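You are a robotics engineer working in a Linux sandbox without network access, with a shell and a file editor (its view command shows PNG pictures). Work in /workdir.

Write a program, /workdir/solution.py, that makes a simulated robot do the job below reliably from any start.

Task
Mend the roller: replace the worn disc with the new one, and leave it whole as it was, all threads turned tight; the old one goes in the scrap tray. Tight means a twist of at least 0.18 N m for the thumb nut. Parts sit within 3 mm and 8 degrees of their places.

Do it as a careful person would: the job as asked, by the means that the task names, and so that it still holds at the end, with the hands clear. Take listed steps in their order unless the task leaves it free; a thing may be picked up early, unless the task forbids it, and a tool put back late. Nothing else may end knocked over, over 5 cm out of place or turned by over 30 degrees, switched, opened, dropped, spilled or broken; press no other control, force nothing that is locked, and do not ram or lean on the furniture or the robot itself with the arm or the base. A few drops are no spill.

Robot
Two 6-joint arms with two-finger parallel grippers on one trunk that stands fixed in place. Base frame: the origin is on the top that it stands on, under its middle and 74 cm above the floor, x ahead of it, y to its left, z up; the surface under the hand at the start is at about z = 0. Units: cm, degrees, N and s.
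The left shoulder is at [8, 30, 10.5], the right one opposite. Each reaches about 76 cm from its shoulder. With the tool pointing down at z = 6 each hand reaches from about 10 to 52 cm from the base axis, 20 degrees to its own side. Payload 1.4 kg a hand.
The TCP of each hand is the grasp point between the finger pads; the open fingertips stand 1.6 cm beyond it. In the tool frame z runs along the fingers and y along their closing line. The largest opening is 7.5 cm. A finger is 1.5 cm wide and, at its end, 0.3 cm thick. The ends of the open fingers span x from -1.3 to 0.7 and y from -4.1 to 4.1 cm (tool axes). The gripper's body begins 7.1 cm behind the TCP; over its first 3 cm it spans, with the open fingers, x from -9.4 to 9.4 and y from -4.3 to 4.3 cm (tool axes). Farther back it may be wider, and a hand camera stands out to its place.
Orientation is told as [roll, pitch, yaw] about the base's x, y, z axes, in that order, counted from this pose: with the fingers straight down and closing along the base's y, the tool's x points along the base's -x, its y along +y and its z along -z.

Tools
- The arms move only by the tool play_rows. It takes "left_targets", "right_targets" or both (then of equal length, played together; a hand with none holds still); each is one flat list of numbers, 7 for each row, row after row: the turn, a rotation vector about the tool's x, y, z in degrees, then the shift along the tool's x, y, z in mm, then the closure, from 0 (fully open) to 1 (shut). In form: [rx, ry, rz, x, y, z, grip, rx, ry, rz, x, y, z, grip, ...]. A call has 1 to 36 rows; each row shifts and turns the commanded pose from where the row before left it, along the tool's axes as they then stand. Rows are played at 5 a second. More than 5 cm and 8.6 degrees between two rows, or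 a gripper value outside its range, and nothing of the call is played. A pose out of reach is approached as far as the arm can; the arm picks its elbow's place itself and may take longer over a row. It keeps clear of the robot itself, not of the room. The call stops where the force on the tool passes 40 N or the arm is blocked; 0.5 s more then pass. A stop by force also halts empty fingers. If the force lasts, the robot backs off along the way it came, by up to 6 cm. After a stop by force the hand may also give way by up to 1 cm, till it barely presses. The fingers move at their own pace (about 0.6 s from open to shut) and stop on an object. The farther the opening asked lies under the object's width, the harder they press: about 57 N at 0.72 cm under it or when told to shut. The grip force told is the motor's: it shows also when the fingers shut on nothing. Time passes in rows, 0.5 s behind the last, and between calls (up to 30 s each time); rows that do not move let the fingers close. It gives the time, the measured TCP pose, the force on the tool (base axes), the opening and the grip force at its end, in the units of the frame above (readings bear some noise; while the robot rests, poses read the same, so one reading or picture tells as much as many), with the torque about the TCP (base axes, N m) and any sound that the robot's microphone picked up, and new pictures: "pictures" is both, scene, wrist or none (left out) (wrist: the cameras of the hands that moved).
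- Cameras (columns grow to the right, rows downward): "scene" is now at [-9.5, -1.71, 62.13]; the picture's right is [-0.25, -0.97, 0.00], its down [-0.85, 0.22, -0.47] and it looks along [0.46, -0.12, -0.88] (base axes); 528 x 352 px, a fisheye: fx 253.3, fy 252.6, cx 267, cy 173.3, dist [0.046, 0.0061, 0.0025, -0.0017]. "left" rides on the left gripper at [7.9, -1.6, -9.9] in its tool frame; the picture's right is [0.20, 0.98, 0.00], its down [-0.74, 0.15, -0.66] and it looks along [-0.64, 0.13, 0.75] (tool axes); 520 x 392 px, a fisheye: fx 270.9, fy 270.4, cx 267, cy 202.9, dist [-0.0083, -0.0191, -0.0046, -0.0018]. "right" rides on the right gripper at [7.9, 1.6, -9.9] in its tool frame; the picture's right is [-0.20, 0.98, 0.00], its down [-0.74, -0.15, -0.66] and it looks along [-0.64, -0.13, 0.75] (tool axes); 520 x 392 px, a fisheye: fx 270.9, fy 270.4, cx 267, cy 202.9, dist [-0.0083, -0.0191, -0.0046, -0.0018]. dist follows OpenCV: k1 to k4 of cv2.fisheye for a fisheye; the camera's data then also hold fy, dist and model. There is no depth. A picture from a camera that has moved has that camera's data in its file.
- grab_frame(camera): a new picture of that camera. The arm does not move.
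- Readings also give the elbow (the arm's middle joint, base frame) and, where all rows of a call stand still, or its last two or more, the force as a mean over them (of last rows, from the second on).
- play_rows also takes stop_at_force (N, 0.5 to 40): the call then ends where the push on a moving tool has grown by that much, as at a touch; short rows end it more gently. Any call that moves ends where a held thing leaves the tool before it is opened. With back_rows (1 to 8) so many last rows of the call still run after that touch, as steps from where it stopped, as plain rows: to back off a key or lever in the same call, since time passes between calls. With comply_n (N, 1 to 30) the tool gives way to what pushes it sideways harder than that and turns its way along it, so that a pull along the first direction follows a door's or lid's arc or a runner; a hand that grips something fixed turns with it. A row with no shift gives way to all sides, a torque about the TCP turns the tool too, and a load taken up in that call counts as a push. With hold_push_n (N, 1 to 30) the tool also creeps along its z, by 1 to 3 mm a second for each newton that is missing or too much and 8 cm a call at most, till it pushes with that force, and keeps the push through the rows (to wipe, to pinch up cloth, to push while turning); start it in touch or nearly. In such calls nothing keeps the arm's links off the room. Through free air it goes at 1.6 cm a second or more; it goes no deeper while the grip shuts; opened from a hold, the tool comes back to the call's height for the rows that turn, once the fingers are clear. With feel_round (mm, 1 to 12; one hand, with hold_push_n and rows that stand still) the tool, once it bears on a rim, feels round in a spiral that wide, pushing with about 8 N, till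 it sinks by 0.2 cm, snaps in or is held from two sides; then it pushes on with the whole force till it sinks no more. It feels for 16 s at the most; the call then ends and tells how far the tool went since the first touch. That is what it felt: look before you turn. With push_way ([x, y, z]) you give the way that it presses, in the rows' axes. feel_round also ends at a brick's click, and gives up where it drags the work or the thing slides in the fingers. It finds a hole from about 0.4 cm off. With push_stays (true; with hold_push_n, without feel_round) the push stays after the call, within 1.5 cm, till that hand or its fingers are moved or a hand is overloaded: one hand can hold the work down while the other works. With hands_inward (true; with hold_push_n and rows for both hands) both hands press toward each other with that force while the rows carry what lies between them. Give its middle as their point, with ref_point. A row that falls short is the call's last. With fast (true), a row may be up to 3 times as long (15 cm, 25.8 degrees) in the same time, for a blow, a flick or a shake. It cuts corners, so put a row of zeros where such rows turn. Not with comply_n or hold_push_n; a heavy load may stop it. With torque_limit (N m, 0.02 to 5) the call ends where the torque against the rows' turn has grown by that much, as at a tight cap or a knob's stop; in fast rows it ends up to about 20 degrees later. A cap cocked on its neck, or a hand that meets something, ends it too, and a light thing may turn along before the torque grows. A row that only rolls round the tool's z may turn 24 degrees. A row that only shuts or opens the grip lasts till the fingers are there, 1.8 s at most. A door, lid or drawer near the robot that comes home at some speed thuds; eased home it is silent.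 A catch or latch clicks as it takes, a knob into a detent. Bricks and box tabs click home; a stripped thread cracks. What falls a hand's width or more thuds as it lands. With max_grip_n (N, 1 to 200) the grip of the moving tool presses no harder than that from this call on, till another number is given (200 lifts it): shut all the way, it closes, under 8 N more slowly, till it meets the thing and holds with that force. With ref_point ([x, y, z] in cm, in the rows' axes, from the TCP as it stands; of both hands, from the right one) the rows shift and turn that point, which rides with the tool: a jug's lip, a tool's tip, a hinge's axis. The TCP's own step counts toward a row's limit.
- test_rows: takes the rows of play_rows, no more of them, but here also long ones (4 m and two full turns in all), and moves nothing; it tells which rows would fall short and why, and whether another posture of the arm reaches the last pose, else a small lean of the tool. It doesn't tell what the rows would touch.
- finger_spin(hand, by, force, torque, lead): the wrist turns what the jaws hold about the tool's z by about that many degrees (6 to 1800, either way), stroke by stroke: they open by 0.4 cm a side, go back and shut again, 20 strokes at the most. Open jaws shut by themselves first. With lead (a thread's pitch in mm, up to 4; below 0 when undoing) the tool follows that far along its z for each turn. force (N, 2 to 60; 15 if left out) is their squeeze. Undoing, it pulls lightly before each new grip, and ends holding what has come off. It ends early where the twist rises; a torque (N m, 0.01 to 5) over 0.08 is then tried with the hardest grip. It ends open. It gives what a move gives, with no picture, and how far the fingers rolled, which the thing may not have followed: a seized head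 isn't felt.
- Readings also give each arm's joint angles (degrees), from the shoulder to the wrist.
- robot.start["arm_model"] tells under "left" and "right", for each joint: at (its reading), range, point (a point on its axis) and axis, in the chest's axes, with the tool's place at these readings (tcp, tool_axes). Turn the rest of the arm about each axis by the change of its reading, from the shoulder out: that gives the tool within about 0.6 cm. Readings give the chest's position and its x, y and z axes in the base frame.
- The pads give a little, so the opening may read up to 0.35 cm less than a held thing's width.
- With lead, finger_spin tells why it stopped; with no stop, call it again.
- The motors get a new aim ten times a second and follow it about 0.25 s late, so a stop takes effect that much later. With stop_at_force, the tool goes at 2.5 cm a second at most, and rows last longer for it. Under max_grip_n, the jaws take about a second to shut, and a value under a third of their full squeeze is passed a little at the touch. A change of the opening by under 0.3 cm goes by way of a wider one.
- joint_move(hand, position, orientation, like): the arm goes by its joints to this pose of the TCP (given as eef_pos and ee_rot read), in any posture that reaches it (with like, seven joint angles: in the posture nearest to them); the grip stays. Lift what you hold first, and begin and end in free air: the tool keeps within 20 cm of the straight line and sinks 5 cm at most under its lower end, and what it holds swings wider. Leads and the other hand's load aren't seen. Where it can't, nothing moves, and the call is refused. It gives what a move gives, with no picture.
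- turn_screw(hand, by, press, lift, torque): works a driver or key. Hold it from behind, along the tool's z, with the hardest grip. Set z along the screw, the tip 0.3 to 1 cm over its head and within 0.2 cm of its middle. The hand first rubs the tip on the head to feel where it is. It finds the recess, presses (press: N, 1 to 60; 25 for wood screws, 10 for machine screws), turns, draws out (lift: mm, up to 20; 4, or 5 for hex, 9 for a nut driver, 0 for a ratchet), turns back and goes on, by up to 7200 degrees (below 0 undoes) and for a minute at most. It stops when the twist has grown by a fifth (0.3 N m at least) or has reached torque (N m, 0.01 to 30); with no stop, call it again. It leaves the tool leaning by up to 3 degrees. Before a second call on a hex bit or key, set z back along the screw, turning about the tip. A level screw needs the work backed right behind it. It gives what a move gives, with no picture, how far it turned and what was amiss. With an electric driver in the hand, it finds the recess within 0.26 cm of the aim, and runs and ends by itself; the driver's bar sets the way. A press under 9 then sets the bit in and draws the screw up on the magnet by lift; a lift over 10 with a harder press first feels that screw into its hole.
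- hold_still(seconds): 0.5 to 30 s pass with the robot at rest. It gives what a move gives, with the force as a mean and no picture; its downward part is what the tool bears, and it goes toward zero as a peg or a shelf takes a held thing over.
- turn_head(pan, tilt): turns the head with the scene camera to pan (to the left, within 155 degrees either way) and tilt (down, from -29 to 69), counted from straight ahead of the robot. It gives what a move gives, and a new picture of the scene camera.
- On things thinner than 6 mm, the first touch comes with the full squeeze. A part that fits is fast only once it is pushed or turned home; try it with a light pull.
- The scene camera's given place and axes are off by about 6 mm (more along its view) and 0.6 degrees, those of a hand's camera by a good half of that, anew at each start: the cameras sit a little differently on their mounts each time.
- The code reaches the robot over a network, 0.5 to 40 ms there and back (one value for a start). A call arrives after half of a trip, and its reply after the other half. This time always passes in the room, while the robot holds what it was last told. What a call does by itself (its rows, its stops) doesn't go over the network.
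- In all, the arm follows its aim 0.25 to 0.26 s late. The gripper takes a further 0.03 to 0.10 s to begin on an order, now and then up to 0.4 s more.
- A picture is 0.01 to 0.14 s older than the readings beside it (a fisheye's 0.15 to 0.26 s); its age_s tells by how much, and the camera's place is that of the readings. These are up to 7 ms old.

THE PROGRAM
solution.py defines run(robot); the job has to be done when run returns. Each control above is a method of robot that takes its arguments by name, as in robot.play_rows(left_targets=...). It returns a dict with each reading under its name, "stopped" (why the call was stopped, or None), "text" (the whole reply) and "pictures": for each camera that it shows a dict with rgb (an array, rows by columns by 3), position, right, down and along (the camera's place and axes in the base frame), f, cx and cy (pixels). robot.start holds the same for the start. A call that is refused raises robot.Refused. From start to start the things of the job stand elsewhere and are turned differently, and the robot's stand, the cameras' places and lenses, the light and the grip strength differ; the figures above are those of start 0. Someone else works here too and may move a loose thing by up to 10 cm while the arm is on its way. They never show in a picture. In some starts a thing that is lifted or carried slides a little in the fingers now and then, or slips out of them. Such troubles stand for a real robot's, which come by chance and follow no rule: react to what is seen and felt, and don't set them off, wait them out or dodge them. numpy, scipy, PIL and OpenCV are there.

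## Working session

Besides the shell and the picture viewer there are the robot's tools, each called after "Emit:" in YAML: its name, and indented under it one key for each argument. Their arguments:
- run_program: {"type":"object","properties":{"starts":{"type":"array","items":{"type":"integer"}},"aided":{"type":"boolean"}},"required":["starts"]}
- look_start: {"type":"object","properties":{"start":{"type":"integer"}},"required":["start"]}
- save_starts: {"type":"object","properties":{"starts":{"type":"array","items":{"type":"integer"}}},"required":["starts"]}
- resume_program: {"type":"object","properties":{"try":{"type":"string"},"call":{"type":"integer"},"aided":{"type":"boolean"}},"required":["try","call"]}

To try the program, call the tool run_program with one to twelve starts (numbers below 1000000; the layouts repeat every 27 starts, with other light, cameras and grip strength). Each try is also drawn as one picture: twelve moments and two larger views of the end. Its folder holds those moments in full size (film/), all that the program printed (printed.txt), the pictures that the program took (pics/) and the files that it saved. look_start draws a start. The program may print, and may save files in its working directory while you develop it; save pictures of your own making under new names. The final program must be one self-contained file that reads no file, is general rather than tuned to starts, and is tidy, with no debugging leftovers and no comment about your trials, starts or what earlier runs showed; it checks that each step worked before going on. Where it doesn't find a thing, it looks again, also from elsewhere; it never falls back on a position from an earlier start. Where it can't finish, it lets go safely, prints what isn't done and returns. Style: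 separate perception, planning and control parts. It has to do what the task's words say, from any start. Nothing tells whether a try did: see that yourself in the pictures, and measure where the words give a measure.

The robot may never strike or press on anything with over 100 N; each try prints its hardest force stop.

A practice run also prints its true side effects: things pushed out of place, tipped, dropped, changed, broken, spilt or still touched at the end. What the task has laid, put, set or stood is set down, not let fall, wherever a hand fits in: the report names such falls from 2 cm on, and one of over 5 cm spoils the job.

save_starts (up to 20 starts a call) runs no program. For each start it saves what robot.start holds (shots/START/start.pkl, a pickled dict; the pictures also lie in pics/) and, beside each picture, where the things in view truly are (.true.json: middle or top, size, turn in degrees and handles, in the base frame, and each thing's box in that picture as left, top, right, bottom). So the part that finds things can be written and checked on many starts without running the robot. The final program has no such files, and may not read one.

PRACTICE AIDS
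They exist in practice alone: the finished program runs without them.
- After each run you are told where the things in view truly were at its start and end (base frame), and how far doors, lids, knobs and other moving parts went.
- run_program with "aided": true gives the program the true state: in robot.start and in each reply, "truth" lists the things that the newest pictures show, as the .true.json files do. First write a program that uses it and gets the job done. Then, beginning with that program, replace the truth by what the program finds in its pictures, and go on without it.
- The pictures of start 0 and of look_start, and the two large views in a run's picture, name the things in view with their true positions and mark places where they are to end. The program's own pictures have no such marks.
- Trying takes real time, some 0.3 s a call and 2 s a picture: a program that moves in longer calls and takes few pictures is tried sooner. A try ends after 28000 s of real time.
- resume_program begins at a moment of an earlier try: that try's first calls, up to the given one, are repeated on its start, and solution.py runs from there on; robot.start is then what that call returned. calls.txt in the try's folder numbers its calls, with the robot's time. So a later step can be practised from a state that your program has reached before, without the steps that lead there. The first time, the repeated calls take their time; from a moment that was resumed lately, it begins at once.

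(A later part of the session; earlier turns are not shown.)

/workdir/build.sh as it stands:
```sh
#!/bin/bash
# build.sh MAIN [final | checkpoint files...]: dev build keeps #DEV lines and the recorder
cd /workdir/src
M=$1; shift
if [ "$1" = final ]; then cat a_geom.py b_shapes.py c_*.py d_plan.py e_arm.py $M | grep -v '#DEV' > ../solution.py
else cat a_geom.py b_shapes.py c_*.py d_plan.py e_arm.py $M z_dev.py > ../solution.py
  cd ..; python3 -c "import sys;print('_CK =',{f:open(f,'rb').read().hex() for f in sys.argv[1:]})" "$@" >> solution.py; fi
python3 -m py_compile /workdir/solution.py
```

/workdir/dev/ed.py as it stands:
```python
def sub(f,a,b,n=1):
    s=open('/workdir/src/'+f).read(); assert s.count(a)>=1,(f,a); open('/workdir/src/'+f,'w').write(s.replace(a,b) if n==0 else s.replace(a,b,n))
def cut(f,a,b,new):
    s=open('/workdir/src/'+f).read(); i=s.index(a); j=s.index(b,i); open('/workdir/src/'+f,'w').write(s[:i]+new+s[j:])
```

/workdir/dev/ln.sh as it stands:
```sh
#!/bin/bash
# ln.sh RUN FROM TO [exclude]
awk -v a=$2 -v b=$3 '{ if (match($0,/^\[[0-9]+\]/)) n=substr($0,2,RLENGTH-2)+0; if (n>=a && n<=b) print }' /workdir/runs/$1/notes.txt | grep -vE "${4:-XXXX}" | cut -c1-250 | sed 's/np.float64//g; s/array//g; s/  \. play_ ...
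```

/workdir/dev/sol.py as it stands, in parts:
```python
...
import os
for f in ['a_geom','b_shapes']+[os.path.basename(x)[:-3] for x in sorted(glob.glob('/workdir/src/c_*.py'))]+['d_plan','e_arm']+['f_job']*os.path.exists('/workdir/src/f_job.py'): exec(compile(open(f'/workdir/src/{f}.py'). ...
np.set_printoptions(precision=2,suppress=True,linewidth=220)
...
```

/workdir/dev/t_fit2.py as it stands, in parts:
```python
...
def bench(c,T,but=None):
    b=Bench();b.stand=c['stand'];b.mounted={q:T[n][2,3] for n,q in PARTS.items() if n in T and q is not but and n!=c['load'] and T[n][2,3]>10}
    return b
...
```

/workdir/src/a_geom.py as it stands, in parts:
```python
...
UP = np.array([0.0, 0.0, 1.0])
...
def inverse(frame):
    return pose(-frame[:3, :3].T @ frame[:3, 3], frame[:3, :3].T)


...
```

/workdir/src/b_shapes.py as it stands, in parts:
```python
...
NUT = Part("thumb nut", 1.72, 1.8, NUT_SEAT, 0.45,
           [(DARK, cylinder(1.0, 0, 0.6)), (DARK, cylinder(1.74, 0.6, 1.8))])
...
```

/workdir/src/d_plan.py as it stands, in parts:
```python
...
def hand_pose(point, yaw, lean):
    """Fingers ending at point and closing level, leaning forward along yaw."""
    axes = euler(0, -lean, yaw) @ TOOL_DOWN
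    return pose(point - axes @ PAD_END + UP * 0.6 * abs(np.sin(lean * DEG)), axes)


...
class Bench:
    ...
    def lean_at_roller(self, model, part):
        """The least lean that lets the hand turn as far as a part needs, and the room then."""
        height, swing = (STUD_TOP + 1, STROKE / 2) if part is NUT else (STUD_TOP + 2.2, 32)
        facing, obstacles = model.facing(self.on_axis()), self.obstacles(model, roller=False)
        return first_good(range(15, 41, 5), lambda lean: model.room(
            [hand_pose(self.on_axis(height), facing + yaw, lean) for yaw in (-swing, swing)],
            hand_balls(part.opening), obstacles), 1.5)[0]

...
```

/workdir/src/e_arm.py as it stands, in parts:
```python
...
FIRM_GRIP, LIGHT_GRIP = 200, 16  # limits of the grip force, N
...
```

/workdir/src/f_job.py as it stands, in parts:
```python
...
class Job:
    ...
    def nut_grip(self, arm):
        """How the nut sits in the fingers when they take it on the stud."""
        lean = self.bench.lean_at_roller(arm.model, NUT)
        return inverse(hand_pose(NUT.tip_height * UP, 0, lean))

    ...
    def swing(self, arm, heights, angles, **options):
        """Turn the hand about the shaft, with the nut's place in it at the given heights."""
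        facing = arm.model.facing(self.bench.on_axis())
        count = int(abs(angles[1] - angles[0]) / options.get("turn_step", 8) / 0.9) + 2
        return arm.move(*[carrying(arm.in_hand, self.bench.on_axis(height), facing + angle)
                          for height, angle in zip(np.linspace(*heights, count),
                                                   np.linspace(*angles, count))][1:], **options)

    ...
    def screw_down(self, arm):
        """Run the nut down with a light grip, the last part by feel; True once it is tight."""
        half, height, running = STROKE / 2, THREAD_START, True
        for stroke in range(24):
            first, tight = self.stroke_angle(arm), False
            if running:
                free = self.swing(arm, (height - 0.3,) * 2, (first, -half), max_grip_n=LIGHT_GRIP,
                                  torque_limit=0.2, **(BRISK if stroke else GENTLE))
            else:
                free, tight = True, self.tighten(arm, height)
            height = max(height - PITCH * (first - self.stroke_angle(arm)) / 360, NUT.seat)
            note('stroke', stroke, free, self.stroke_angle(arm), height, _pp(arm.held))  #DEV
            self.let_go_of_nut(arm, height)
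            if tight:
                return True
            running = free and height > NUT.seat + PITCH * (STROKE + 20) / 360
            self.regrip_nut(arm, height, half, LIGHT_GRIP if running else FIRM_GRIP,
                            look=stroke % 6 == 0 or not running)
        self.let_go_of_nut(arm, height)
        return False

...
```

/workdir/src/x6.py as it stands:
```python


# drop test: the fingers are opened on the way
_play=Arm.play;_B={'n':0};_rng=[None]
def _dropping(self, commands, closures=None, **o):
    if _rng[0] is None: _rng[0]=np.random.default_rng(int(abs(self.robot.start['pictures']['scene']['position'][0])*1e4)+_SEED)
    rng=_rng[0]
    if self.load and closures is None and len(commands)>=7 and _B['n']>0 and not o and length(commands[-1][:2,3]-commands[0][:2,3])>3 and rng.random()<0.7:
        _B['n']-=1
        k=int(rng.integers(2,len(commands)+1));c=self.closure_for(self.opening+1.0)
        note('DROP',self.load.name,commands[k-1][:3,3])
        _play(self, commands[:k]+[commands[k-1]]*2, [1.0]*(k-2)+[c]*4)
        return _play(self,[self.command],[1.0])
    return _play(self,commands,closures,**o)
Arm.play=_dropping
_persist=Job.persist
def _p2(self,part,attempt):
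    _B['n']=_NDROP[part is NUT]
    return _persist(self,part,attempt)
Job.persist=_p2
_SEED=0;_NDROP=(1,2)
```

Emit:
run_program:
  starts: [40,41,42,43,44,45,46,47,48,49,50,51]
  aided: true

```text
start 40: the program ran to its end; ended at 547 s after 390 calls; force stops 0; side effects: none; picture: runs/015_start40/film.png
truly, at the start (base frame, cm): disc middle [31.0, -7.0, 6.0], turned -90.0 degrees; nylon spacer middle [31.0, -7.0, 7.4], turned -90.0 degrees; disc middle [31.0, -7.0, 8.8], turned -90.0 degrees; disc middle [29.2, 4.7, 1.0], turned 160.0 degrees; end flange middle [31.0, -7.0, 13.1], turned -90.0 degrees; thumb nut middle [31.0, -7.0, 14.5], turned -90.0 degrees; worn disc middle [31.0, -7.0, 11.6], turned -90.0 degrees; roll scrap top [35.9, 19.6, 0.4], turned -52.0 degrees; scrap tray middle [35.9, 19.6, 1.8], turned -52.0 degrees; roller leaflet middle [53.6, -14.8, 13.3], turned -89.0 degrees
truly, at the end (base frame, cm): disc middle [31.0, -7.0, 6.0], turned -90.0 degrees; disc middle [31.0, -7.0, 8.8], turned -90.0 degrees; disc middle [31.0, -7.0, 11.6], turned -150.0 degrees; end flange middle [31.1, -7.0, 13.1], turned -34.0 degrees; thumb nut middle [31.0, -7.0, 14.5], turned -164.0 degrees; worn disc middle [35.9, 19.7, 1.4], turned -30.0 degrees; roll scrap top [35.9, 19.6, 0.4], turned -52.0 degrees; scrap tray middle [35.9, 19.6, 1.8], turned -52.0 degrees; roller leaflet middle [53.6, -14.8, 13.3], turned -89.0 degrees
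the end flange slipped out of the fingers
The roller is mended, its nut is tight, and the worn disc is in the scrap tray.

start 41: the program ran to its end; ended at 541 s after 399 calls; force stops 0; side effects: none; picture: runs/015_start41/film.png
truly, at the start (base frame, cm): disc middle [31.0, -2.0, 6.0], turned -90.0 degrees; disc middle [31.0, -2.0, 8.8], turned -90.0 degrees; disc middle [33.2, -17.8, 1.0], turned 25.0 degrees; end flange middle [31.0, -2.0, 13.1], turned -90.0 degrees; thumb nut middle [31.0, -2.0, 14.5], turned -90.0 degrees; worn disc middle [31.0, -2.0, 11.6], turned -90.0 degrees; roll scrap top [37.5, 13.2, 0.4], turned -91.0 degrees; scrap tray middle [37.5, 13.2, 1.8], turned -91.0 degrees; roller leaflet middle [57.0, -6.4, 13.3], turned -91.0 degrees
truly, at the end (base frame, cm): disc middle [31.0, -2.0, 6.0], turned -90.0 degrees; disc middle [31.0, -2.0, 8.8], turned -90.0 degrees; nylon spacer middle [31.0, -2.0, 10.2], turned -90.0 degrees; disc middle [31.0, -2.0, 11.6], turned 30.0 degrees; end flange middle [30.9, -2.0, 13.1], turned -99.0 degrees; thumb nut middle [31.0, -2.0, 14.5], turned 134.0 degrees; worn disc middle [37.6, 13.5, 1.4], turned -67.0 degrees; roll scrap top [37.5, 13.2, 0.4], turned -91.0 degrees; scrap tray middle [37.5, 13.2, 1.8], turned -91.0 degrees
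The roller is mended, its nut is tight, and the worn disc is in the scrap tray.

start 42: the program ran to its end; ended at 494 s after 357 calls; force stops 0; side effects: none; picture: runs/015_start42/film.png
truly, at the start (base frame, cm): disc middle [31.0, -2.0, 6.0], turned -90.0 degrees; disc middle [31.0, -2.0, 8.8], turned -90.0 degrees; disc middle [25.8, -25.1, 1.0], turned -157.0 degrees; end flange middle [31.0, -2.0, 13.1], turned -90.0 degrees; thumb nut middle [31.0, -2.0, 14.5], turned -90.0 degrees; worn disc middle [31.0, -2.0, 11.6], turned -90.0 degrees; roll scrap top [26.2, 19.2, 0.4], turned -114.0 degrees; scrap tray middle [26.2, 19.2, 1.8], turned -114.0 degrees; roller leaflet middle [54.3, 0.2, 13.3], turned -97.0 degrees
truly, at the end (base frame, cm): disc middle [31.0, -2.0, 6.0], turned -90.0 degrees; nylon spacer middle [31.0, -2.0, 7.4], turned -90.0 degrees; disc middle [31.0, -2.0, 8.8], turned -90.0 degrees; nylon spacer middle [31.0, -2.0, 10.2], turned -90.0 degrees; disc middle [31.0, -2.0, 11.6], turned -150.0 degrees; end flange middle [31.0, -1.9, 13.1], turned -60.0 degrees; thumb nut middle [31.0, -2.0, 14.5], turned 146.0 degrees; worn disc middle [26.3, 19.2, 1.4], turned -65.0 degrees; roll scrap top [26.2, 19.2, 0.4], turned -114.0 degrees; scrap tray middle [26.2, 19.2, 1.8], turned -114.0 degrees
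The roller is mended, its nut is tight, and the worn disc is in the scrap tray.

start 43: the program ran to its end; ended at 509 s after 363 calls; force stops 0; side effects: none; picture: runs/015_start43/film.png
truly, at the start (base frame, cm): disc middle [26.0, -7.0, 6.0], turned -90.0 degrees; disc middle [26.0, -7.0, 8.8], turned -90.0 degrees; disc middle [19.1, -18.5, 1.0], turned -39.0 degrees; end flange middle [26.0, -7.0, 13.1], turned -90.0 degrees; thumb nut middle [26.0, -7.0, 14.5], turned -90.0 degrees; worn disc middle [26.0, -7.0, 11.6], turned -90.0 degrees; roll scrap top [27.7, 16.8, 0.4], turned -54.0 degrees; scrap tray middle [27.7, 16.8, 1.8], turned -54.0 degrees; roller leaflet middle [50.8, -4.3, 13.3], turned -91.0 degrees
truly, at the end (base frame, cm): disc middle [26.0, -7.0, 6.0], turned -90.0 degrees; disc middle [26.0, -7.0, 8.8], turned -90.0 degrees; disc middle [26.0, -7.0, 11.6], turned -90.0 degrees; end flange middle [26.1, -7.0, 13.1], turned -91.0 degrees; thumb nut middle [26.0, -7.0, 14.5], turned 163.0 degrees; worn disc middle [27.6, 16.9, 1.4], turned -13.0 degrees; roll scrap top [27.7, 16.8, 0.4], turned -54.0 degrees; scrap tray middle [27.7, 16.8, 1.8], turned -54.0 degrees
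The roller is mended, its nut is tight, and the worn disc is in the scrap tray.

start 44: the program ran to its end; ended at 512 s after 367 calls; force stops 0; side effects: none; picture: runs/015_start44/film.png
truly, at the start (base frame, cm): disc middle [26.0, -2.0, 6.0], turned -90.0 degrees; disc middle [26.0, -2.0, 8.8], turned -90.0 degrees; disc middle [28.1, -22.7, 1.0], turned 170.0 degrees; end flange middle [26.0, -2.0, 13.1], turned -90.0 degrees; thumb nut middle [26.0, -2.0, 14.5], turned -90.0 degrees; worn disc middle [26.0, -2.0, 11.6], turned -90.0 degrees; roll scrap top [22.7, 17.1, 0.4], turned -83.0 degrees; scrap tray middle [22.7, 17.1, 1.8], turned -83.0 degrees; roller leaflet middle [44.7, 0.3, 13.3], turned -87.0 degrees
truly, at the end (base frame, cm): disc middle [26.0, -2.0, 6.0], turned -90.0 degrees; nylon spacer middle [26.0, -2.0, 7.4], turned -90.0 degrees; disc middle [26.0, -2.0, 8.8], turned -90.0 degrees; nylon spacer middle [26.0, -2.0, 10.2], turned -90.0 degrees; disc middle [26.0, -2.0, 11.6], turned -150.0 degrees; end flange middle [26.1, -2.0, 13.1], turned -61.0 degrees; thumb nut middle [26.0, -2.0, 14.5], turned -164.0 degrees; worn disc middle [23.0, 17.5, 1.4], turned -68.0 degrees; roll scrap top [22.7, 17.1, 0.4], turned -83.0 degrees; scrap tray middle [22.7, 17.1, 1.8], turned -83.0 degrees
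The roller is mended, its nut is tight, and the worn disc is in the scrap tray.

start 45: the program ran to its end; ended at 542 s after 389 calls; force stops 0; side effects: none; picture: runs/015_start45/film.png
truly, at the start (base frame, cm): disc middle [21.0, -7.0, 6.0], turned -90.0 degrees; nylon spacer middle [21.0, -7.0, 7.4], turned -90.0 degrees; disc middle [21.0, -7.0, 8.8], turned -90.0 degrees; disc middle [25.4, -18.9, 1.0], turned 62.0 degrees; end flange middle [21.0, -7.0, 13.1], turned -90.0 degrees; thumb nut middle [21.0, -7.0, 14.5], turned -90.0 degrees; worn disc middle [21.0, -7.0, 11.6], turned -90.0 degrees; roll scrap top [21.2, 10.4, 0.4], turned -72.0 degrees; roller leaflet middle [43.9, -5.9, 13.3], turned -85.0 degrees; scrap tray middle [21.2, 10.4, 1.8], turned -72.0 degrees
truly, at the end (base frame, cm): disc middle [21.0, -7.0, 6.0], turned -90.0 degrees; nylon spacer middle [21.0, -7.0, 7.4], turned -90.0 degrees; disc middle [21.0, -7.0, 8.8], turned -90.0 degrees; nylon spacer middle [21.0, -7.0, 10.2], turned -90.0 degrees; disc middle [21.0, -7.0, 11.6], turned 90.0 degrees; end flange middle [21.0, -6.9, 13.1], turned -91.0 degrees; thumb nut middle [21.0, -7.0, 14.5], turned -159.0 degrees; worn disc middle [21.2, 10.4, 1.4], turned -31.0 degrees; roll scrap top [21.2, 10.4, 0.4], turned -72.0 degrees; scrap tray middle [21.2, 10.4, 1.8], turned -72.0 degrees; roller leaflet middle [43.9, -5.9, 13.3], turned -85.0 degrees
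The roller is mended, its nut is tight, and the worn disc is in the scrap tray.

start 46: the program ran to its end; ended at 516 s after 372 calls; force stops 0; side effects: none; picture: runs/015_start46/film.png
truly, at the start (base frame, cm): disc middle [26.0, -2.0, 6.0], turned -90.0 degrees; disc middle [26.0, -2.0, 8.8], turned -90.0 degrees; disc middle [34.0, 5.5, 1.0], turned 37.0 degrees; end flange middle [26.0, -2.0, 13.1], turned -90.0 degrees; thumb nut middle [26.0, -2.0, 14.5], turned -90.0 degrees; worn disc middle [26.0, -2.0, 11.6], turned -90.0 degrees; roll scrap top [24.4, 21.1, 0.4], turned -102.0 degrees; scrap tray middle [24.4, 21.1, 1.8], turned -102.0 degrees; roller leaflet middle [51.3, -10.2, 13.3], turned -93.0 degrees
truly, at the end (base frame, cm): disc middle [26.0, -2.0, 6.0], turned -90.0 degrees; disc middle [26.0, -2.0, 8.8], turned -90.0 degrees; disc middle [26.0, -2.0, 11.6], turned 90.0 degrees; end flange middle [26.0, -2.1, 13.1], turned -62.0 degrees; thumb nut middle [26.0, -2.0, 14.5], turned -167.0 degrees; worn disc middle [24.6, 21.3, 1.4], turned -67.0 degrees; roll scrap top [24.4, 21.1, 0.4], turned -102.0 degrees; scrap tray middle [24.4, 21.1, 1.8], turned -102.0 degrees; roller leaflet middle [51.3, -10.2, 13.3], turned -93.0 degrees
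The roller is mended, its nut is tight, and the worn disc is in the scrap tray.

start 47: the program ran to its end; ended at 756 s after 512 calls; force stops 0; side effects: none; picture: runs/015_start47/film.png
truly, at the start (base frame, cm): disc middle [26.0, -12.0, 6.0], turned -90.0 degrees; nylon spacer middle [26.0, -12.0, 7.4], turned -90.0 degrees; disc middle [26.0, -12.0, 8.8], turned -90.0 degrees; nylon spacer middle [26.0, -12.0, 10.2], turned -90.0 degrees; disc middle [25.8, -39.2, 1.0], turned 61.0 degrees; end flange middle [26.0, -12.0, 13.1], turned -90.0 degrees; thumb nut middle [26.0, -12.0, 14.5], turned -90.0 degrees; worn disc middle [26.0, -12.0, 11.6], turned -90.0 degrees; roll scrap top [18.4, 6.2, 0.4], turned -119.0 degrees; roller leaflet middle [48.2, -12.0, 13.3], turned -92.0 degrees; scrap tray middle [18.4, 6.2, 1.8], turned -119.0 degrees
truly, at the end (base frame, cm): disc middle [26.0, -12.0, 6.0], turned -91.0 degrees; nylon spacer middle [26.0, -12.0, 7.4], turned -92.0 degrees; disc middle [26.0, -12.0, 8.8], turned -93.0 degrees; nylon spacer middle [26.0, -12.0, 10.2], turned -95.0 degrees; disc middle [26.0, -12.0, 11.6], turned 141.0 degrees; end flange middle [26.0, -12.1, 13.1], turned -100.0 degrees; thumb nut middle [26.0, -12.0, 14.5], turned -115.0 degrees; worn disc middle [18.6, 6.3, 1.4], turned -19.0 degrees; roll scrap top [18.4, 6.2, 0.4], turned -119.0 degrees; scrap tray middle [18.4, 6.2, 1.8], turned -119.0 degrees; roller leaflet middle [48.2, -12.0, 13.3], turned -92.0 degrees
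the fingers did not find the thumb nut on the stud
The roller is mended, its nut is tight, and the worn disc is in the scrap tray.

start 48: the program ran to its end; ended at 509 s after 365 calls; force stops 0; side effects: none; picture: runs/015_start48/film.png
truly, at the start (base frame, cm): disc middle [26.0, -7.0, 6.0], turned -90.0 degrees; disc middle [26.0, -7.0, 8.8], turned -90.0 degrees; disc middle [25.9, -30.9, 1.0], turned 152.0 degrees; end flange middle [26.0, -7.0, 13.1], turned -90.0 degrees; thumb nut middle [26.0, -7.0, 14.5], turned -90.0 degrees; worn disc middle [26.0, -7.0, 11.6], turned -90.0 degrees; roll scrap top [20.2, 14.2, 0.4], turned -115.0 degrees; scrap tray middle [20.2, 14.2, 1.8], turned -115.0 degrees; roller leaflet middle [48.7, -3.4, 13.3], turned -81.0 degrees
truly, at the end (base frame, cm): disc middle [26.0, -7.0, 6.0], turned -90.0 degrees; nylon spacer middle [26.0, -7.0, 7.4], turned -90.0 degrees; disc middle [26.0, -7.0, 8.8], turned -90.0 degrees; nylon spacer middle [26.0, -7.0, 10.2], turned -90.0 degrees; disc middle [26.0, -7.0, 11.6], turned -90.0 degrees; end flange middle [26.1, -7.0, 13.1], turned -50.0 degrees; thumb nut middle [26.0, -7.0, 14.5], turned 166.0 degrees; worn disc middle [20.6, 14.3, 1.4], turned -47.0 degrees; roll scrap top [20.2, 14.2, 0.4], turned -115.0 degrees; scrap tray middle [20.2, 14.2, 1.8], turned -115.0 degrees
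The roller is mended, its nut is tight, and the worn disc is in the scrap tray.

start 49: the program ran to its end; ended at 531 s after 391 calls; force stops 0; side effects: none; picture: runs/015_start49/film.png
truly, at the start (base frame, cm): disc middle [26.0, 3.0, 6.0], turned -90.0 degrees; disc middle [26.0, 3.0, 8.8], turned -90.0 degrees; disc middle [17.5, -8.7, 1.0], turned -4.0 degrees; end flange middle [26.0, 3.0, 13.1], turned -90.0 degrees; thumb nut middle [26.0, 3.0, 14.5], turned -90.0 degrees; worn disc middle [26.0, 3.0, 11.6], turned -90.0 degrees; roll scrap top [20.5, 22.1, 0.4], turned -84.0 degrees; scrap tray middle [20.5, 22.1, 1.8], turned -84.0 degrees; roller leaflet middle [46.7, -6.8, 13.3], turned -105.0 degrees
truly, at the end (base frame, cm): disc middle [26.0, 3.0, 6.0], turned -90.0 degrees; nylon spacer middle [26.0, 3.0, 7.4], turned -90.0 degrees; disc middle [26.0, 3.0, 8.8], turned -90.0 degrees; nylon spacer middle [26.0, 3.0, 10.2], turned -90.0 degrees; disc middle [26.0, 3.0, 11.6], turned 30.0 degrees; end flange middle [26.1, 3.1, 13.1], turned -153.0 degrees; thumb nut middle [26.0, 3.0, 14.5], turned -157.0 degrees; worn disc middle [20.5, 22.0, 1.4], turned -17.0 degrees; roll scrap top [20.5, 22.1, 0.4], turned -84.0 degrees; scrap tray middle [20.5, 22.1, 1.8], turned -84.0 degrees; roller leaflet middle [46.7, -6.8, 13.3], turned -105.0 degrees
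The roller is mended, its nut is tight, and the worn disc is in the scrap tray.

start 50: the program ran to its end; ended at 538 s after 396 calls; force stops 0; side effects: none; picture: runs/015_start50/film.png
truly, at the start (base frame, cm): disc middle [26.0, 3.0, 6.0], turned -90.0 degrees; disc middle [26.0, 3.0, 8.8], turned -90.0 degrees; disc middle [26.1, -21.1, 1.0], turned -135.0 degrees; end flange middle [26.0, 3.0, 13.1], turned -90.0 degrees; thumb nut middle [26.0, 3.0, 14.5], turned -90.0 degrees; worn disc middle [26.0, 3.0, 11.6], turned -90.0 degrees; roll scrap top [34.2, 23.8, 0.4], turned -104.0 degrees; scrap tray middle [34.2, 23.8, 1.8], turned -104.0 degrees; roller leaflet middle [44.2, -8.8, 13.3], turned -94.0 degrees
truly, at the end (base frame, cm): disc middle [26.0, 3.0, 6.0], turned -90.0 degrees; disc middle [26.0, 3.0, 8.8], turned -90.0 degrees; disc middle [26.0, 3.0, 11.6], turned -90.0 degrees; end flange middle [26.1, 3.0, 13.1], turned -58.0 degrees; thumb nut middle [26.0, 3.0, 14.5], turned 127.0 degrees; worn disc middle [34.3, 23.9, 1.4], turned -53.0 degrees; roll scrap top [34.3, 23.8, 0.4], turned -104.0 degrees; scrap tray middle [34.3, 23.8, 1.8], turned -104.0 degrees; roller leaflet middle [44.2, -8.8, 13.3], turned -94.0 degrees
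The roller is mended, its nut is tight, and the worn disc is in the scrap tray.

start 51: the program ran to its end; ended at 512 s after 365 calls; force stops 0; side effects: none; picture: runs/015_start51/film.png
truly, at the start (base frame, cm): disc middle [26.0, 8.0, 6.0], turned -90.0 degrees; disc middle [26.0, 8.0, 8.8], turned -90.0 degrees; disc middle [34.8, -2.0, 1.0], turned 70.0 degrees; end flange middle [26.0, 8.0, 13.1], turned -90.0 degrees; thumb nut middle [26.0, 8.0, 14.5], turned -90.0 degrees; worn disc middle [26.0, 8.0, 11.6], turned -90.0 degrees; roll scrap top [25.9, 30.5, 0.4], turned -125.0 degrees; scrap tray middle [25.9, 30.5, 1.8], turned -125.0 degrees; roller leaflet middle [51.5, 5.6, 13.3], turned -92.0 degrees
truly, at the end (base frame, cm): disc middle [26.0, 8.0, 6.0], turned -90.0 degrees; disc middle [26.0, 8.0, 8.8], turned -90.0 degrees; nylon spacer middle [26.0, 8.0, 10.2], turned -90.0 degrees; disc middle [26.0, 8.0, 11.6], turned 30.0 degrees; end flange middle [26.0, 8.0, 13.1], turned -119.0 degrees; thumb nut middle [26.0, 8.0, 14.5], turned 160.0 degrees; worn disc middle [26.1, 30.4, 1.4], turned -61.0 degrees; roll scrap top [25.9, 30.5, 0.4], turned -125.0 degrees; scrap tray middle [25.9, 30.5, 1.8], turned -125.0 degrees
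The roller is mended, its nut is tight, and the worn disc is in the scrap tray.
```

```bash
cd /workdir/dev; grep -nE "CHECK|stroke|rise |probe|held|TRUTH thumb" ../runs/015_start47/notes.txt | sed -n '/CHECKPOINT 6/,$p' | cut -d: -f2- | cut -c1-170 | sed 's/  */ /g'
```

```text
[216] CHECKPOINT 6 call 216
[229] TRUTH thumb nut [26.0, -12.2, 17.4] -109.00 1
[229] held [ 26.7 -11.52 16.42 0.13 -0. 98.71] off axis [ 0.01 -0.12 16.42]
[237] probe (0, 0, 0) 14.49
[241] stroke 0 True -67.98 14.33 [ 26.73 -11.37 14.21 -0.29 -1.01 30.81]
[244] TRUTH thumb nut [26.0, -12.0, 15.2] -177.00 0
[247] stroke 1 True -67.31 14.28 [ 26.7 -11.36 14.25 0.92 -0.65 -25.37]
[251] stroke 2 True -67.32 14.23 [ 26.79 -11.39 14.19 0.53 -1.07 -25.37]
[255] stroke 3 True -67.54 14.19 [ 26.75 -11.37 14.01 0.53 -0.77 -25.58]
[259] stroke 4 True -67.40 14.14 [ 26.77 -11.35 14.02 0.62 -0.97 -25.45]
[263] stroke 5 True -67.77 14.09 [ 26.84 -11.48 13.82 0.72 -0.97 -25.82]
[267] stroke 6 True -67.66 14.04 [ 26.76 -11.37 13.84 0.81 -0.67 -25.71]
[270] TRUTH thumb nut [26.0, -12.0, 14.9] 92.00 0
[274] stroke 7 True -67.28 14.00 [ 26.64 -11.32 13.98 1.02 -0.76 -25.34]
[278] stroke 8 True -67.23 13.95 [ 26.73 -11.41 13.68 0.55 -0.74 -25.28]
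[282] stroke 9 True -67.37 13.90 [ 26.82 -11.43 13.59 0.74 -0.84 -25.42]
[286] stroke 10 True -67.33 13.86 [ 26.71 -11.37 13.58 0.83 -0.97 -25.39]
[290] stroke 11 True -67.11 13.81 [ 26.67 -11.35 13.43 0.64 -0.65 -25.15]
[294] stroke 12 True -66.99 13.76 [ 26.77 -11.41 13.44 0.65 -0.94 -25.04]
[297] TRUTH thumb nut [26.0, -12.0, 14.6] 3.00 0
[301] stroke 13 True -67.39 13.71 [ 26.69 -11.34 13.68 1.3 -0.83 -25.45]
[305] stroke 14 True -66.76 13.67 [ 26.78 -11.39 13.43 0.76 -0.79 -24.81]
[312] TRUTH thumb nut [26.0, -12.0, 14.6] 94.00 0
[321] rise 0 0.09
[325] rise 1 0.10
[329] rise 2 0.10
[333] rise 3 0.08
[337] rise 4 0.09
[341] rise 5 0.12
[345] rise 6 0.11
[349] rise 7 0.08
[352] TRUTH thumb nut [26.0, -12.0, 14.9] 107.00 0
[356] rise 8 0.07
[360] rise 9 0.07
[364] rise 10 0.10
[368] rise 11 0.09
[372] rise 12 0.13
[376] rise 13 0.12
[380] rise 14 0.72
[385] TRUTH thumb nut [26.0, -11.9, 17.4] -85.00 0
[385] held [ 26.75 -11.31 16.47 -0.01 0.24 68.66] off axis [ 0.06 0.1 16.47]
[395] probe (0, 0, 0) 14.58
[399] stroke 0 True -68.25 14.33 [ 26.8 -11.48 14.29 -0.05 -0.07 0.61]
[402] TRUTH thumb nut [26.0, -12.0, 15.2] -152.00 0
[407] stroke 1 True -67.89 14.28 [ 26.75 -11.44 14.24 0.38 0.08 -25.93]
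[411] stroke 2 True -67.71 14.23 [ 26.86 -11.45 14.43 0.58 -0.53 -25.75]
[415] stroke 3 True -67.93 14.19 [ 26.76 -11.39 14.29 0.2 -0.24 -25.97]
[419] stroke 4 True -67.65 14.14 [ 26.77 -11.41 14.27 0.49 -0.33 -25.69]
[423] stroke 5 True -67.61 14.09 [ 26.69 -11.37 14.19 0.68 -0.13 -25.65]
[427] stroke 6 True -67.77 14.04 [ 26.69 -11.33 14.13 0.49 -0.04 -25.81]
[430] TRUTH thumb nut [26.0, -12.0, 14.9] 115.00 0
[434] stroke 7 True -67.76 14.00 [ 26.71 -11.36 13.89 0.49 0.28 -25.8 ]
[438] stroke 8 True -67.72 13.95 [ 26.76 -11.42 14.09 0.58 -0.13 -25.76]
[442] stroke 9 True -67.59 13.90 [ 26.7 -11.32 14.02 0.67 -0.13 -25.64]
[446] stroke 10 True -67.55 13.86 [ 26.73 -11.38 13.9 0.2 0.29 -25.59]
[450] stroke 11 True -67.76 13.81 [ 26.61 -11.29 13.9 0.48 0.16 -25.8 ]
[454] stroke 12 True -67.67 13.76 [ 26.68 -11.37 13.82 0.49 0.28 -25.71]
[457] TRUTH thumb nut [26.0, -12.0, 14.6] 21.00 0
[462] stroke 13 True -67.91 13.71 [ 26.76 -11.42 13.6 0.56 0.18 -25.95]
[466] stroke 14 True -67.69 13.67 [ 26.66 -11.39 13.77 0.66 0.08 -25.73]
[470] stroke 15 True -67.48 13.62 [ 26.58 -11.29 13.75 0.76 0.18 -25.51]
[473] TRUTH thumb nut [26.0, -12.0, 14.5] -26.00 0
[507] stroke 16 True -21.75 13.60 [ 26.57 -11.37 13.6 -0.11 0.21 20.21]
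[511] TRUTH thumb nut [26.0, -12.0, 14.5] -115.00 0
[511] CHECKPOINT 7 call 511
[512] CHECKPOINT 8 call 512
```

```bash
cd /workdir/dev; ./ln.sh 015_start47 296 324 'route|fit '; ./ln.sh 015_start47 500 511 'route|fit '
```

```text
[296] r t428 [25.78, -11.35, 15.62] [-3.4, -15.8, 110.9] F [-0.9, 1.0, -0.4] T [0.0, -0.05, -0.03] w 5.42 0.00
[297] r t429 [25.81, -11.35, 15.62] [-3.5, -15.7, 111.3] F [-0.27, 0.17, -0.68] T [0.0, 0.01, 0.0] w 5.42 0.10
[297] TRUTH disc [26.0, -12.0, 6.0] -91.00 0
[297] TRUTH disc [26.0, -12.0, 8.8] -92.00 0
[297] TRUTH disc [26.0, -12.0, 11.6] 143.00 0
[297] TRUTH end flange [26.0, -12.0, 13.1] -92.00 0
[297] TRUTH thumb nut [26.0, -12.0, 14.6] 3.00 0
[297] register 224 0.76 [ 0.02 -0.03 0.05 -0.12 0. -0.13]
[298] r t430 [25.96, -11.45, 15.94] [-3.7, -15.8, 111.3] F [-1.0, -0.3, -1.1] T [0.0, 0.0, 0.0] w 5.42 0.20
[299] r t430 [26.04, -11.39, 16.08] [-3.6, -15.7, 111.3] F [-1.9, -0.6, -1.3] T [0.01, 0.0, -0.03] w 5.42 0.10
[300] r t433 [26.01, -11.37, 16.08] [-3.2, -15.8, 111.5] F [-0.57, 0.03, -0.37] T [0.01, -0.1, -0.04] w 3.38 13.10
[301] r t435 [25.52, -11.03, 15.97] [4.0, -17.2, -26.1] F [0.4, 0.7, 4.7] T [-0.27, 0.14, 0.04] w 3.38 13.80
[301] stroke 13 True -67.39 13.71 [ 26.69 -11.34 13.68 1.3 -0.83 -25.45]
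[302] r t436 [25.51, -11.01, 15.95] [3.7, -17.1, -26.1] F [-0.6, -0.7, -1.1] T [-0.03, -0.02, 0.01] w 5.48 0.00
[303] r t438 [25.89, -11.35, 15.61] [-4.0, -15.8, 111.4] F [0.3, 1.1, -0.6] T [0.0, 0.02, -0.01] w 5.48 0.10
[304] r t441 [25.99, -11.34, 15.75] [-4.1, -15.9, 111.7] F [-0.28, 0.24, 0.55] T [0.02, 0.02, -0.03] w 3.34 14.40
[305] r t445 [25.62, -11.08, 15.71] [3.4, -17.2, -25.3] F [1.2, -0.1, 3.3] T [-0.3, 0.17, 0.08] w 3.32 14.10
[305] stroke 14 True -66.76 13.67 [ 26.78 -11.39 13.43 0.76 -0.79 -24.81]
[306] r t446 [25.56, -11.06, 15.78] [3.2, -17.2, -25.3] F [0.0, -0.1, 0.2] T [0.0, -0.01, 0.01] w 5.42 0.00
[307] r t448 [25.88, -11.3, 15.58] [-4.0, -15.8, 111.3] F [-0.9, 0.3, 0.7] T [-0.03, 0.01, 0.01] w 5.42 0.10
[308] r t449 [25.83, -11.26, 15.59] [-3.8, -15.9, 111.7] F [-0.52, -0.19, -0.3] T [0.02, 0.03, 0.0] w 4.22 15.00
[309] r t450 [25.87, -11.36, 15.55] [-3.6, -16.0, 111.6] F [-0.52, -0.38, -0.53] T [0.02, -0.05, -0.01] w 5.44 0.00
[310] r t454 [23.95, -12.68, 19.15] [-0.6, -20.9, 42.9] F [0.9, 0.0, 1.1] T [0.02, 0.04, 0.02] w 5.44 0.00
[311] r t454 [23.98, -12.71, 19.16] [-0.6, -21.0, 42.7] F [-0.3, 0.1, -0.2] T [0.01, -0.01, 0.01] w 5.44 0.10
[312] r t455 [23.98, -12.71, 19.16] [-0.6, -21.0, 42.7] F [0.26, -0.35, -0.39] T [0.01, 0.0, 0.03] w 5.44 0.00
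[312] TRUTH disc [26.0, -12.0, 6.0] -91.00 0
[312] TRUTH disc [26.0, -12.0, 8.8] -93.00 0
[312] TRUTH disc [26.0, -12.0, 11.6] 142.00 0
[312] TRUTH end flange [26.0, -12.1, 13.1] -100.00 0
[312] TRUTH thumb nut [26.0, -12.0, 14.6] 94.00 0
[312] register 243 0.76 [ 0.01 -0.02 -0.01 0.07 -0.05 0. ]
[313] r t456 [23.98, -12.71, 19.16] [-0.6, -21.0, 42.7] F [-0.02, -0.26, -0.19] T [0.01, 0.01, 0.0] w 5.44 0.00
[314] r t457 [25.59, -11.47, 18.76] [-0.5, -18.8, 42.5] F [-1.4, -1.3, -1.8] T [0.06, -0.01, -0.02] w 5.44 0.10
[315] r t457 [25.6, -11.48, 18.77] [-0.6, -18.8, 42.5] F [-0.59, -0.45, -0.56] T [0.02, 0.01, 0.01] w 5.44 0.10
[315] TRUTH disc [26.0, -12.0, 6.0] -91.00 0
[315] TRUTH disc [26.0, -12.0, 8.8] -93.00 0
[315] TRUTH disc [26.0, -12.0, 11.6] 142.00 0
[315] register 294 0.73 [ 0.02 -0.07 0.01 0.1 -0.01 -0.14]
[316] r t459 [25.75, -11.38, 16.3] [-0.6, -18.3, 42.3] F [-1.1, 1.4, 0.4] T [0.0, -0.01, -0.04] w 5.44 0.00
[317] r t460 [25.77, -11.19, 15.92] [2.9, -16.4, -26.7] F [-0.6, -1.5, -0.1] T [0.03, 0.01, 0.02] w 5.44 0.10
[318] r t461 [25.68, -11.12, 15.91] [2.8, -16.3, -26.6] F [-0.41, -0.79, -0.71] T [0.01, 0.0, 0.04] w 5.44 0.00
[318] TRUTH disc [26.0, -12.0, 6.0] -91.00 0
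[318] TRUTH disc [26.0, -12.0, 8.8] -93.00 0
[318] TRUTH disc [26.0, -12.0, 11.6] 142.00 0
[318] register 250 0.71 [-0.11 0.09 0.02 0.23 0.08 0.18]
[319] r t462 [25.58, -11.05, 15.9] [2.8, -16.3, -26.7] F [-0.1, -1.1, 0.4] T [-0.02, 0.03, 0.02] w 5.44 0.10
[320] r t462 [25.58, -11.04, 15.9] [2.7, -16.3, -26.8] F [-0.13, -0.81, 0.18] T [0.28, -0.15, 0.05] w 3.28 51.10
[321] r t467 [26.02, -11.33, 15.99] [-2.9, -15.2, 110.9] F [-3.1, -0.8, -5.1] T [0.16, -0.72, -0.04] w 3.28 51.00
[321] rise 0 0.09
[322] r t468 [26.14, -11.26, 16.01] [-3.7, -15.5, 111.3] F [0.0, 1.3, 1.1] T [0.0, -0.05, -0.02] w 5.46 0.10
[323] r t470 [25.59, -11.07, 15.87] [2.8, -16.3, -26.3] F [0.2, -0.2, -0.8] T [0.05, -0.03, 0.07] w 5.46 0.10
[324] r t471 [25.64, -11.08, 15.85] [2.7, -16.3, -26.6] F [-0.26, -1.05, -0.2] T [0.15, -0.08, 0.01] w 3.36 51.10
[500] r t740 [25.68, -11.47, 15.96] [-0.2, -17.8, 39.9] F [-0.62, 0.74, -1.25] T [-0.2, -0.1, 0.14] w 3.34 51.20
[500] tighten -1.00 0.14 [ 26.45 -11.66 15.61 0.16 -14.5 39.42]
[501] r t741 [25.67, -11.47, 15.96] [-0.1, -17.8, 37.1] F [-0.86, 0.32, -2.26] T [-0.15, -0.07, 0.16] w 3.34 51.10
[501] tighten -4.00 0.16 [ 26.44 -11.66 15.61 0.1 -14.5 36.67]
[502] r t742 [25.65, -11.45, 15.96] [0.1, -17.8, 34.0] F [-1.09, 0.53, -1.54] T [-0.2, -0.08, 0.19] w 3.34 51.10
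[502] tighten -7.00 0.19 [ 26.43 -11.64 15.62 0.1 -14.51 33.62]
[503] r t743 [25.64, -11.4, 15.98] [0.2, -17.7, 31.1] F [-0.73, -0.02, -0.86] T [-0.16, -0.07, 0.26] w 3.34 51.00
[503] tighten -10.00 0.26 [ 26.42 -11.59 15.63 0.03 -14.43 30.76]
[504] r t744 [25.63, -11.39, 15.97] [0.4, -17.7, 28.4] F [-0.74, 0.25, -1.0] T [-0.34, -0.14, 0.26] w 3.34 51.10
[504] tighten -13.00 0.26 [ 26.42 -11.57 15.63 0.07 -14.46 28.11]
[505] r t746 [25.62, -11.38, 15.98] [0.5, -17.8, 25.7] F [-0.25, 0.18, -0.31] T [-0.14, -0.02, 0.3] w 3.34 50.50
[505] tighten -16.00 0.30 [ 26.41 -11.56 15.64 0.01 -14.6 25.45]
[506] r t747 [25.61, -11.37, 15.97] [0.6, -17.8, 23.0] F [-0.16, 0.11, 1.81] T [-0.28, -0.08, 0.39] w 3.34 51.10
[506] tighten -19.00 0.39 [ 26.41 -11.55 15.63 -0.05 -14.64 22.8 ]
[507] r t748 [25.52, -11.27, 15.95] [0.7, -17.9, 20.4] F [-0.1, 0.25, 0.06] T [0.12, 0.19, 0.57] w 3.34 51.10
[507] tighten -22.00 0.57 [ 26.32 -11.46 15.61 -0.11 -14.79 20.24]
[507] stroke 16 True -21.75 13.60 [ 26.57 -11.37 13.6 -0.11 0.21 20.21]
[508] r t749 [25.6, -11.34, 15.97] [0.7, -17.9, 20.3] F [0.9, 0.4, 0.1] T [0.0, 0.04, 0.04] w 5.44 0.20
[509] r t750 [25.57, -11.4, 18.97] [0.6, -18.2, 20.2] F [-1.6, -1.7, -2.3] T [0.04, 0.02, -0.02] w 5.44 0.10
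[510] r t752 [24.37, -12.71, 19.62] [-0.9, -21.3, 41.9] F [0.2, 1.1, 0.8] T [-0.06, 0.03, -0.03] w 5.44 0.00
[511] r t752 [24.37, -12.71, 19.62] [-0.9, -21.3, 41.9] F [0.21, 0.67, 0.72] T [-0.01, 0.03, -0.01] w 5.44 0.10
[511] TRUTH disc [26.0, -12.0, 6.0] -91.00 0
[511] TRUTH disc [26.0, -12.0, 8.8] -93.00 0
[511] TRUTH disc [26.0, -12.0, 11.6] 141.00 0
[511] TRUTH thumb nut [26.0, -12.0, 14.5] -115.00 0
[511] register 238 0.75 [-0.01 -0.04 -0.04 0.08 -0.01 -0.08]
[511] CHECKPOINT 7 call 511
```

```bash
cd /workdir/dev; grep -nE "CHECK|TRUTH (disc|end|worn)" ../runs/015_start47/notes.txt | cut -d: -f2- | cut -c1-170 | sed 's/  */ /g' | head -50; cat ../runs/015_start47/calls.txt | head -3; ls ../runs/015_start47
```

```text
[5] TRUTH disc [25.8, -39.2, 1.0] 61.00 0
[5] TRUTH end flange [26.0, -12.0, 13.1] -90.00 0
[5] TRUTH worn disc [26.0, -12.0, 11.6] -90.00 0
[26] CHECKPOINT 1 call 26
[108] CHECKPOINT 2 call 108
[118] TRUTH end flange [13.4, -8.5, 7.4] -58.00 0
[118] TRUTH worn disc [26.0, -12.0, 11.6] -88.00 0
[124] CHECKPOINT 3 call 124
[127] TRUTH end flange [13.6, -8.5, 0.5] -58.00 0
[133] TRUTH worn disc [18.9, 6.1, 7.8] -19.00 1
[141] TRUTH worn disc [18.6, 6.3, 1.4] -19.00 0
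[141] CHECKPOINT 4 call 141
[154] TRUTH disc [26.2, -12.1, 17.3] 149.00 0
[181] TRUTH disc [26.0, -12.0, 11.6] 150.00 0
[181] CHECKPOINT 5 call 181
[196] TRUTH end flange [26.0, -11.8, 16.9] -85.00 0
[216] TRUTH end flange [26.1, -12.0, 13.1] -85.00 0
[216] CHECKPOINT 6 call 216
[297] TRUTH disc [26.0, -12.0, 6.0] -91.00 0
[297] TRUTH disc [26.0, -12.0, 8.8] -92.00 0
[297] TRUTH disc [26.0, -12.0, 11.6] 143.00 0
[297] TRUTH end flange [26.0, -12.0, 13.1] -92.00 0
[312] TRUTH disc [26.0, -12.0, 6.0] -91.00 0
[312] TRUTH disc [26.0, -12.0, 8.8] -93.00 0
[312] TRUTH disc [26.0, -12.0, 11.6] 142.00 0
[312] TRUTH end flange [26.0, -12.1, 13.1] -100.00 0
[315] TRUTH disc [26.0, -12.0, 6.0] -91.00 0
[315] TRUTH disc [26.0, -12.0, 8.8] -93.00 0
[315] TRUTH disc [26.0, -12.0, 11.6] 142.00 0
[318] TRUTH disc [26.0, -12.0, 6.0] -91.00 0
[318] TRUTH disc [26.0, -12.0, 8.8] -93.00 0
[318] TRUTH disc [26.0, -12.0, 11.6] 142.00 0
[352] TRUTH disc [26.0, -12.0, 6.0] -91.00 0
[352] TRUTH disc [26.0, -12.0, 8.8] -93.00 0
[352] TRUTH disc [26.0, -12.0, 11.6] 142.00 0
[385] TRUTH disc [26.0, -12.0, 6.0] -91.00 0
[385] TRUTH disc [26.0, -12.0, 8.8] -93.00 0
[385] TRUTH disc [26.0, -12.0, 11.6] 142.00 0
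[402] TRUTH disc [26.0, -12.0, 6.0] -91.00 0
[402] TRUTH disc [26.0, -12.0, 8.8] -93.00 0
[402] TRUTH disc [26.0, -12.0, 11.6] 142.00 0
[430] TRUTH disc [26.0, -12.0, 6.0] -91.00 0
[430] TRUTH disc [26.0, -12.0, 8.8] -93.00 0
[430] TRUTH disc [26.0, -12.0, 11.6] 142.00 0
[457] TRUTH disc [26.0, -12.0, 6.0] -91.00 0
[457] TRUTH disc [26.0, -12.0, 8.8] -93.00 0
[457] TRUTH disc [26.0, -12.0, 11.6] 142.00 0
[473] TRUTH disc [26.0, -12.0, 6.0] -91.00 0
[473] TRUTH disc [26.0, -12.0, 8.8] -93.00 0
[473] TRUTH disc [26.0, -12.0, 11.6] 142.00 0
1 1.6 s play_rows
2 3.4 s play_rows
3 4.3 s play_rows
calls.txt
cams.pkl
ck_1_call26.pkl
ck_2_call108.pkl
ck_3_call124.pkl
ck_4_call141.pkl
ck_5_call181.pkl
ck_6_call216.pkl
ck_7_call511.pkl
ck_8_call512.pkl
film
film.png
log.pkl
notes.txt
pics
printed.txt
solution.py
```

```bash
cd /workdir/dev; cat > dg.py <<'E'
# dg.py GLOB: digest of runs
import sys,glob,re,pickle,numpy as np
for d in sorted(glob.glob('/workdir/runs/'+sys.argv[1]),key=lambda d:int(d.split('start')[1].split('_')[0])):
    t=open(d+'/notes.txt').read()
    reg=[(int(a),float(b)) for a,b in re.findall(r'register (\d+) (\S+)',t)]
    bad=sum(1 for a,b in reg if a<60 or b<.5)
    F=[np.abs(eval(x)).max() for x in re.findall(r' F (\[[^\]]*\])',t)]
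    ti=[float(x) for x in re.findall(r'tighten \S+ (\S+)',t)]
    st=re.findall(r'stroke (\d+) (\w+) (\S+) (\S+) \[ *\S+ +\S+ +(\S+)',t)
    print(d.split('start')[1],'reg bad %d/%d'%(bad,len(reg)),'probes',len(re.findall('probe ',t)),'held',len(re.findall(r'\] held',t)),'found min',min(re.findall(r'FOUND [a-z ]+ (\S+)',t) or ['-']),'n',t.count('FOUND'),
      'route',min([float(x) for x in re.findall(r'route \d+ (\S+)',t)]),'pick',min([float(x) for x in re.findall(r'\] pick .* (\S+)\n',t)] or [9]),'Fmax %.0f'%max(F),'tight',ti[-3:],len(ti),'free max %.2f'%max(ti[:-3] or [0]),st and (st[-1][0],st[-1][2]),'zmin',st and min(float(s[4]) for s in st),'stops',len(re.findall('stopped in|out of reach',t)),set(re.findall(r'heard: (\w+)',t)))
E
python3 dg.py '015_*'
```

```text
40 reg bad 2/43 probes 3 held 3 found min 0.68 n 13 route 0.02 pick 2.18 Fmax 8 tight [0.03, 0.27, 0.57] 42 free max 0.06 ('16', '-54.14') zmin 13.62 stops 1 set()
41 reg bad 0/38 probes 5 held 5 found min 0.85 n 10 route 0.0 pick 2.75 Fmax 8 tight [0.02, 0.11, 0.56] 46 free max 0.09 ('16', '-66.86') zmin 13.6 stops 0 set()
42 reg bad 3/36 probes 3 held 3 found min 0.74 n 10 route 0.01 pick 2.2 Fmax 8 tight [0.08, 0.18, 0.6] 41 free max 0.08 ('16', '-51.33') zmin 13.59 stops 0 set()
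43 reg bad 2/36 probes 3 held 3 found min 0.79 n 10 route 0.03 pick 3.68 Fmax 10 tight [0.09, 0.21, 0.7] 40 free max 0.07 ('16', '-47.85') zmin 13.53 stops 0 set()
44 reg bad 7/36 probes 3 held 3 found min 0.53 n 10 route 0.05 pick 2.3 Fmax 8 tight [0.05, 0.45, 0.77] 42 free max 0.09 ('16', '-52.93') zmin 13.55 stops 0 set()
45 reg bad 14/42 probes 3 held 3 found min 0.79 n 16 route 0.02 pick 2.06 Fmax 9 tight [0.04, 0.34, 0.72] 41 free max 0.08 ('16', '-50.91') zmin 13.58 stops 0 set()
46 reg bad 0/36 probes 3 held 3 found min 0.83 n 10 route 0.05 pick 2.45 Fmax 9 tight [0.03, 0.1, 0.46] 42 free max 0.08 ('16', '-54.77') zmin 13.49 stops 0 set()
47 reg bad 5/44 probes 4 held 4 found min 0.74 n 10 route 0.17 pick 2.48 Fmax 8 tight [0.3, 0.39, 0.57] 31 free max 0.26 ('16', '-21.75') zmin 13.43 stops 0 set()
48 reg bad 3/38 probes 3 held 3 found min 0.71 n 12 route 0.02 pick 1.02 Fmax 9 tight [0.03, 0.06, 0.51] 40 free max 0.07 ('16', '-47.83') zmin 13.44 stops 0 set()
49 reg bad 1/38 probes 5 held 5 found min 0.65 n 10 route 0.08 pick 2.82 Fmax 9 tight [0.06, 0.14, 0.69] 39 free max 0.08 ('16', '-46.26') zmin 13.57 stops 0 set()
50 reg bad 0/38 probes 5 held 5 found min 0.83 n 10 route 0.02 pick 2.17 Fmax 8 tight [0.01, 0.36, 0.67] 41 free max 0.07 ('16', '-52.15') zmin 13.64 stops 0 set()
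51 reg bad 0/36 probes 3 held 3 found min 0.85 n 10 route 0.01 pick 3.11 Fmax 8 tight [-0.02, 0.13, 0.56] 44 free max 0.09 ('16', '-60.48') zmin 13.44 stops 0 set()
```

```bash
cd /workdir/dev; python3 - <<'E'
from ed import *
sub('f_job.py','''        """How the nut sits in the fingers when they take it on the stud."""
        lean = self.bench.lean_at_roller(arm.model, NUT)
        return inverse(hand_pose(NUT.tip_height * UP, 0, lean))''','''        """How the fingers hold the nut on the stud: high enough not to drag the flange round."""
        lean = self.bench.lean_at_roller(arm.model, NUT)
        return inverse(hand_pose((NUT.tip_height + 0.25) * UP, 0, lean))''')
sub('f_job.py','''                free = self.swing(arm, (height - 0.3,) * 2, (first, -half), max_grip_n=LIGHT_GRIP,
''','''                aim = height - 0.3 if stroke < 3 else height  # pressing makes the thread take
                free = self.swing(arm, (aim, aim), (first, -half), max_grip_n=LIGHT_GRIP,
''')
E
cd ..; sed -i 's/_SEED=0;_NDROP=(1,2)/_SEED=1;_NDROP=(1,1)/' src/x6.py; ./build.sh "f_job.py x6.py"
```

```text
(no output)
```

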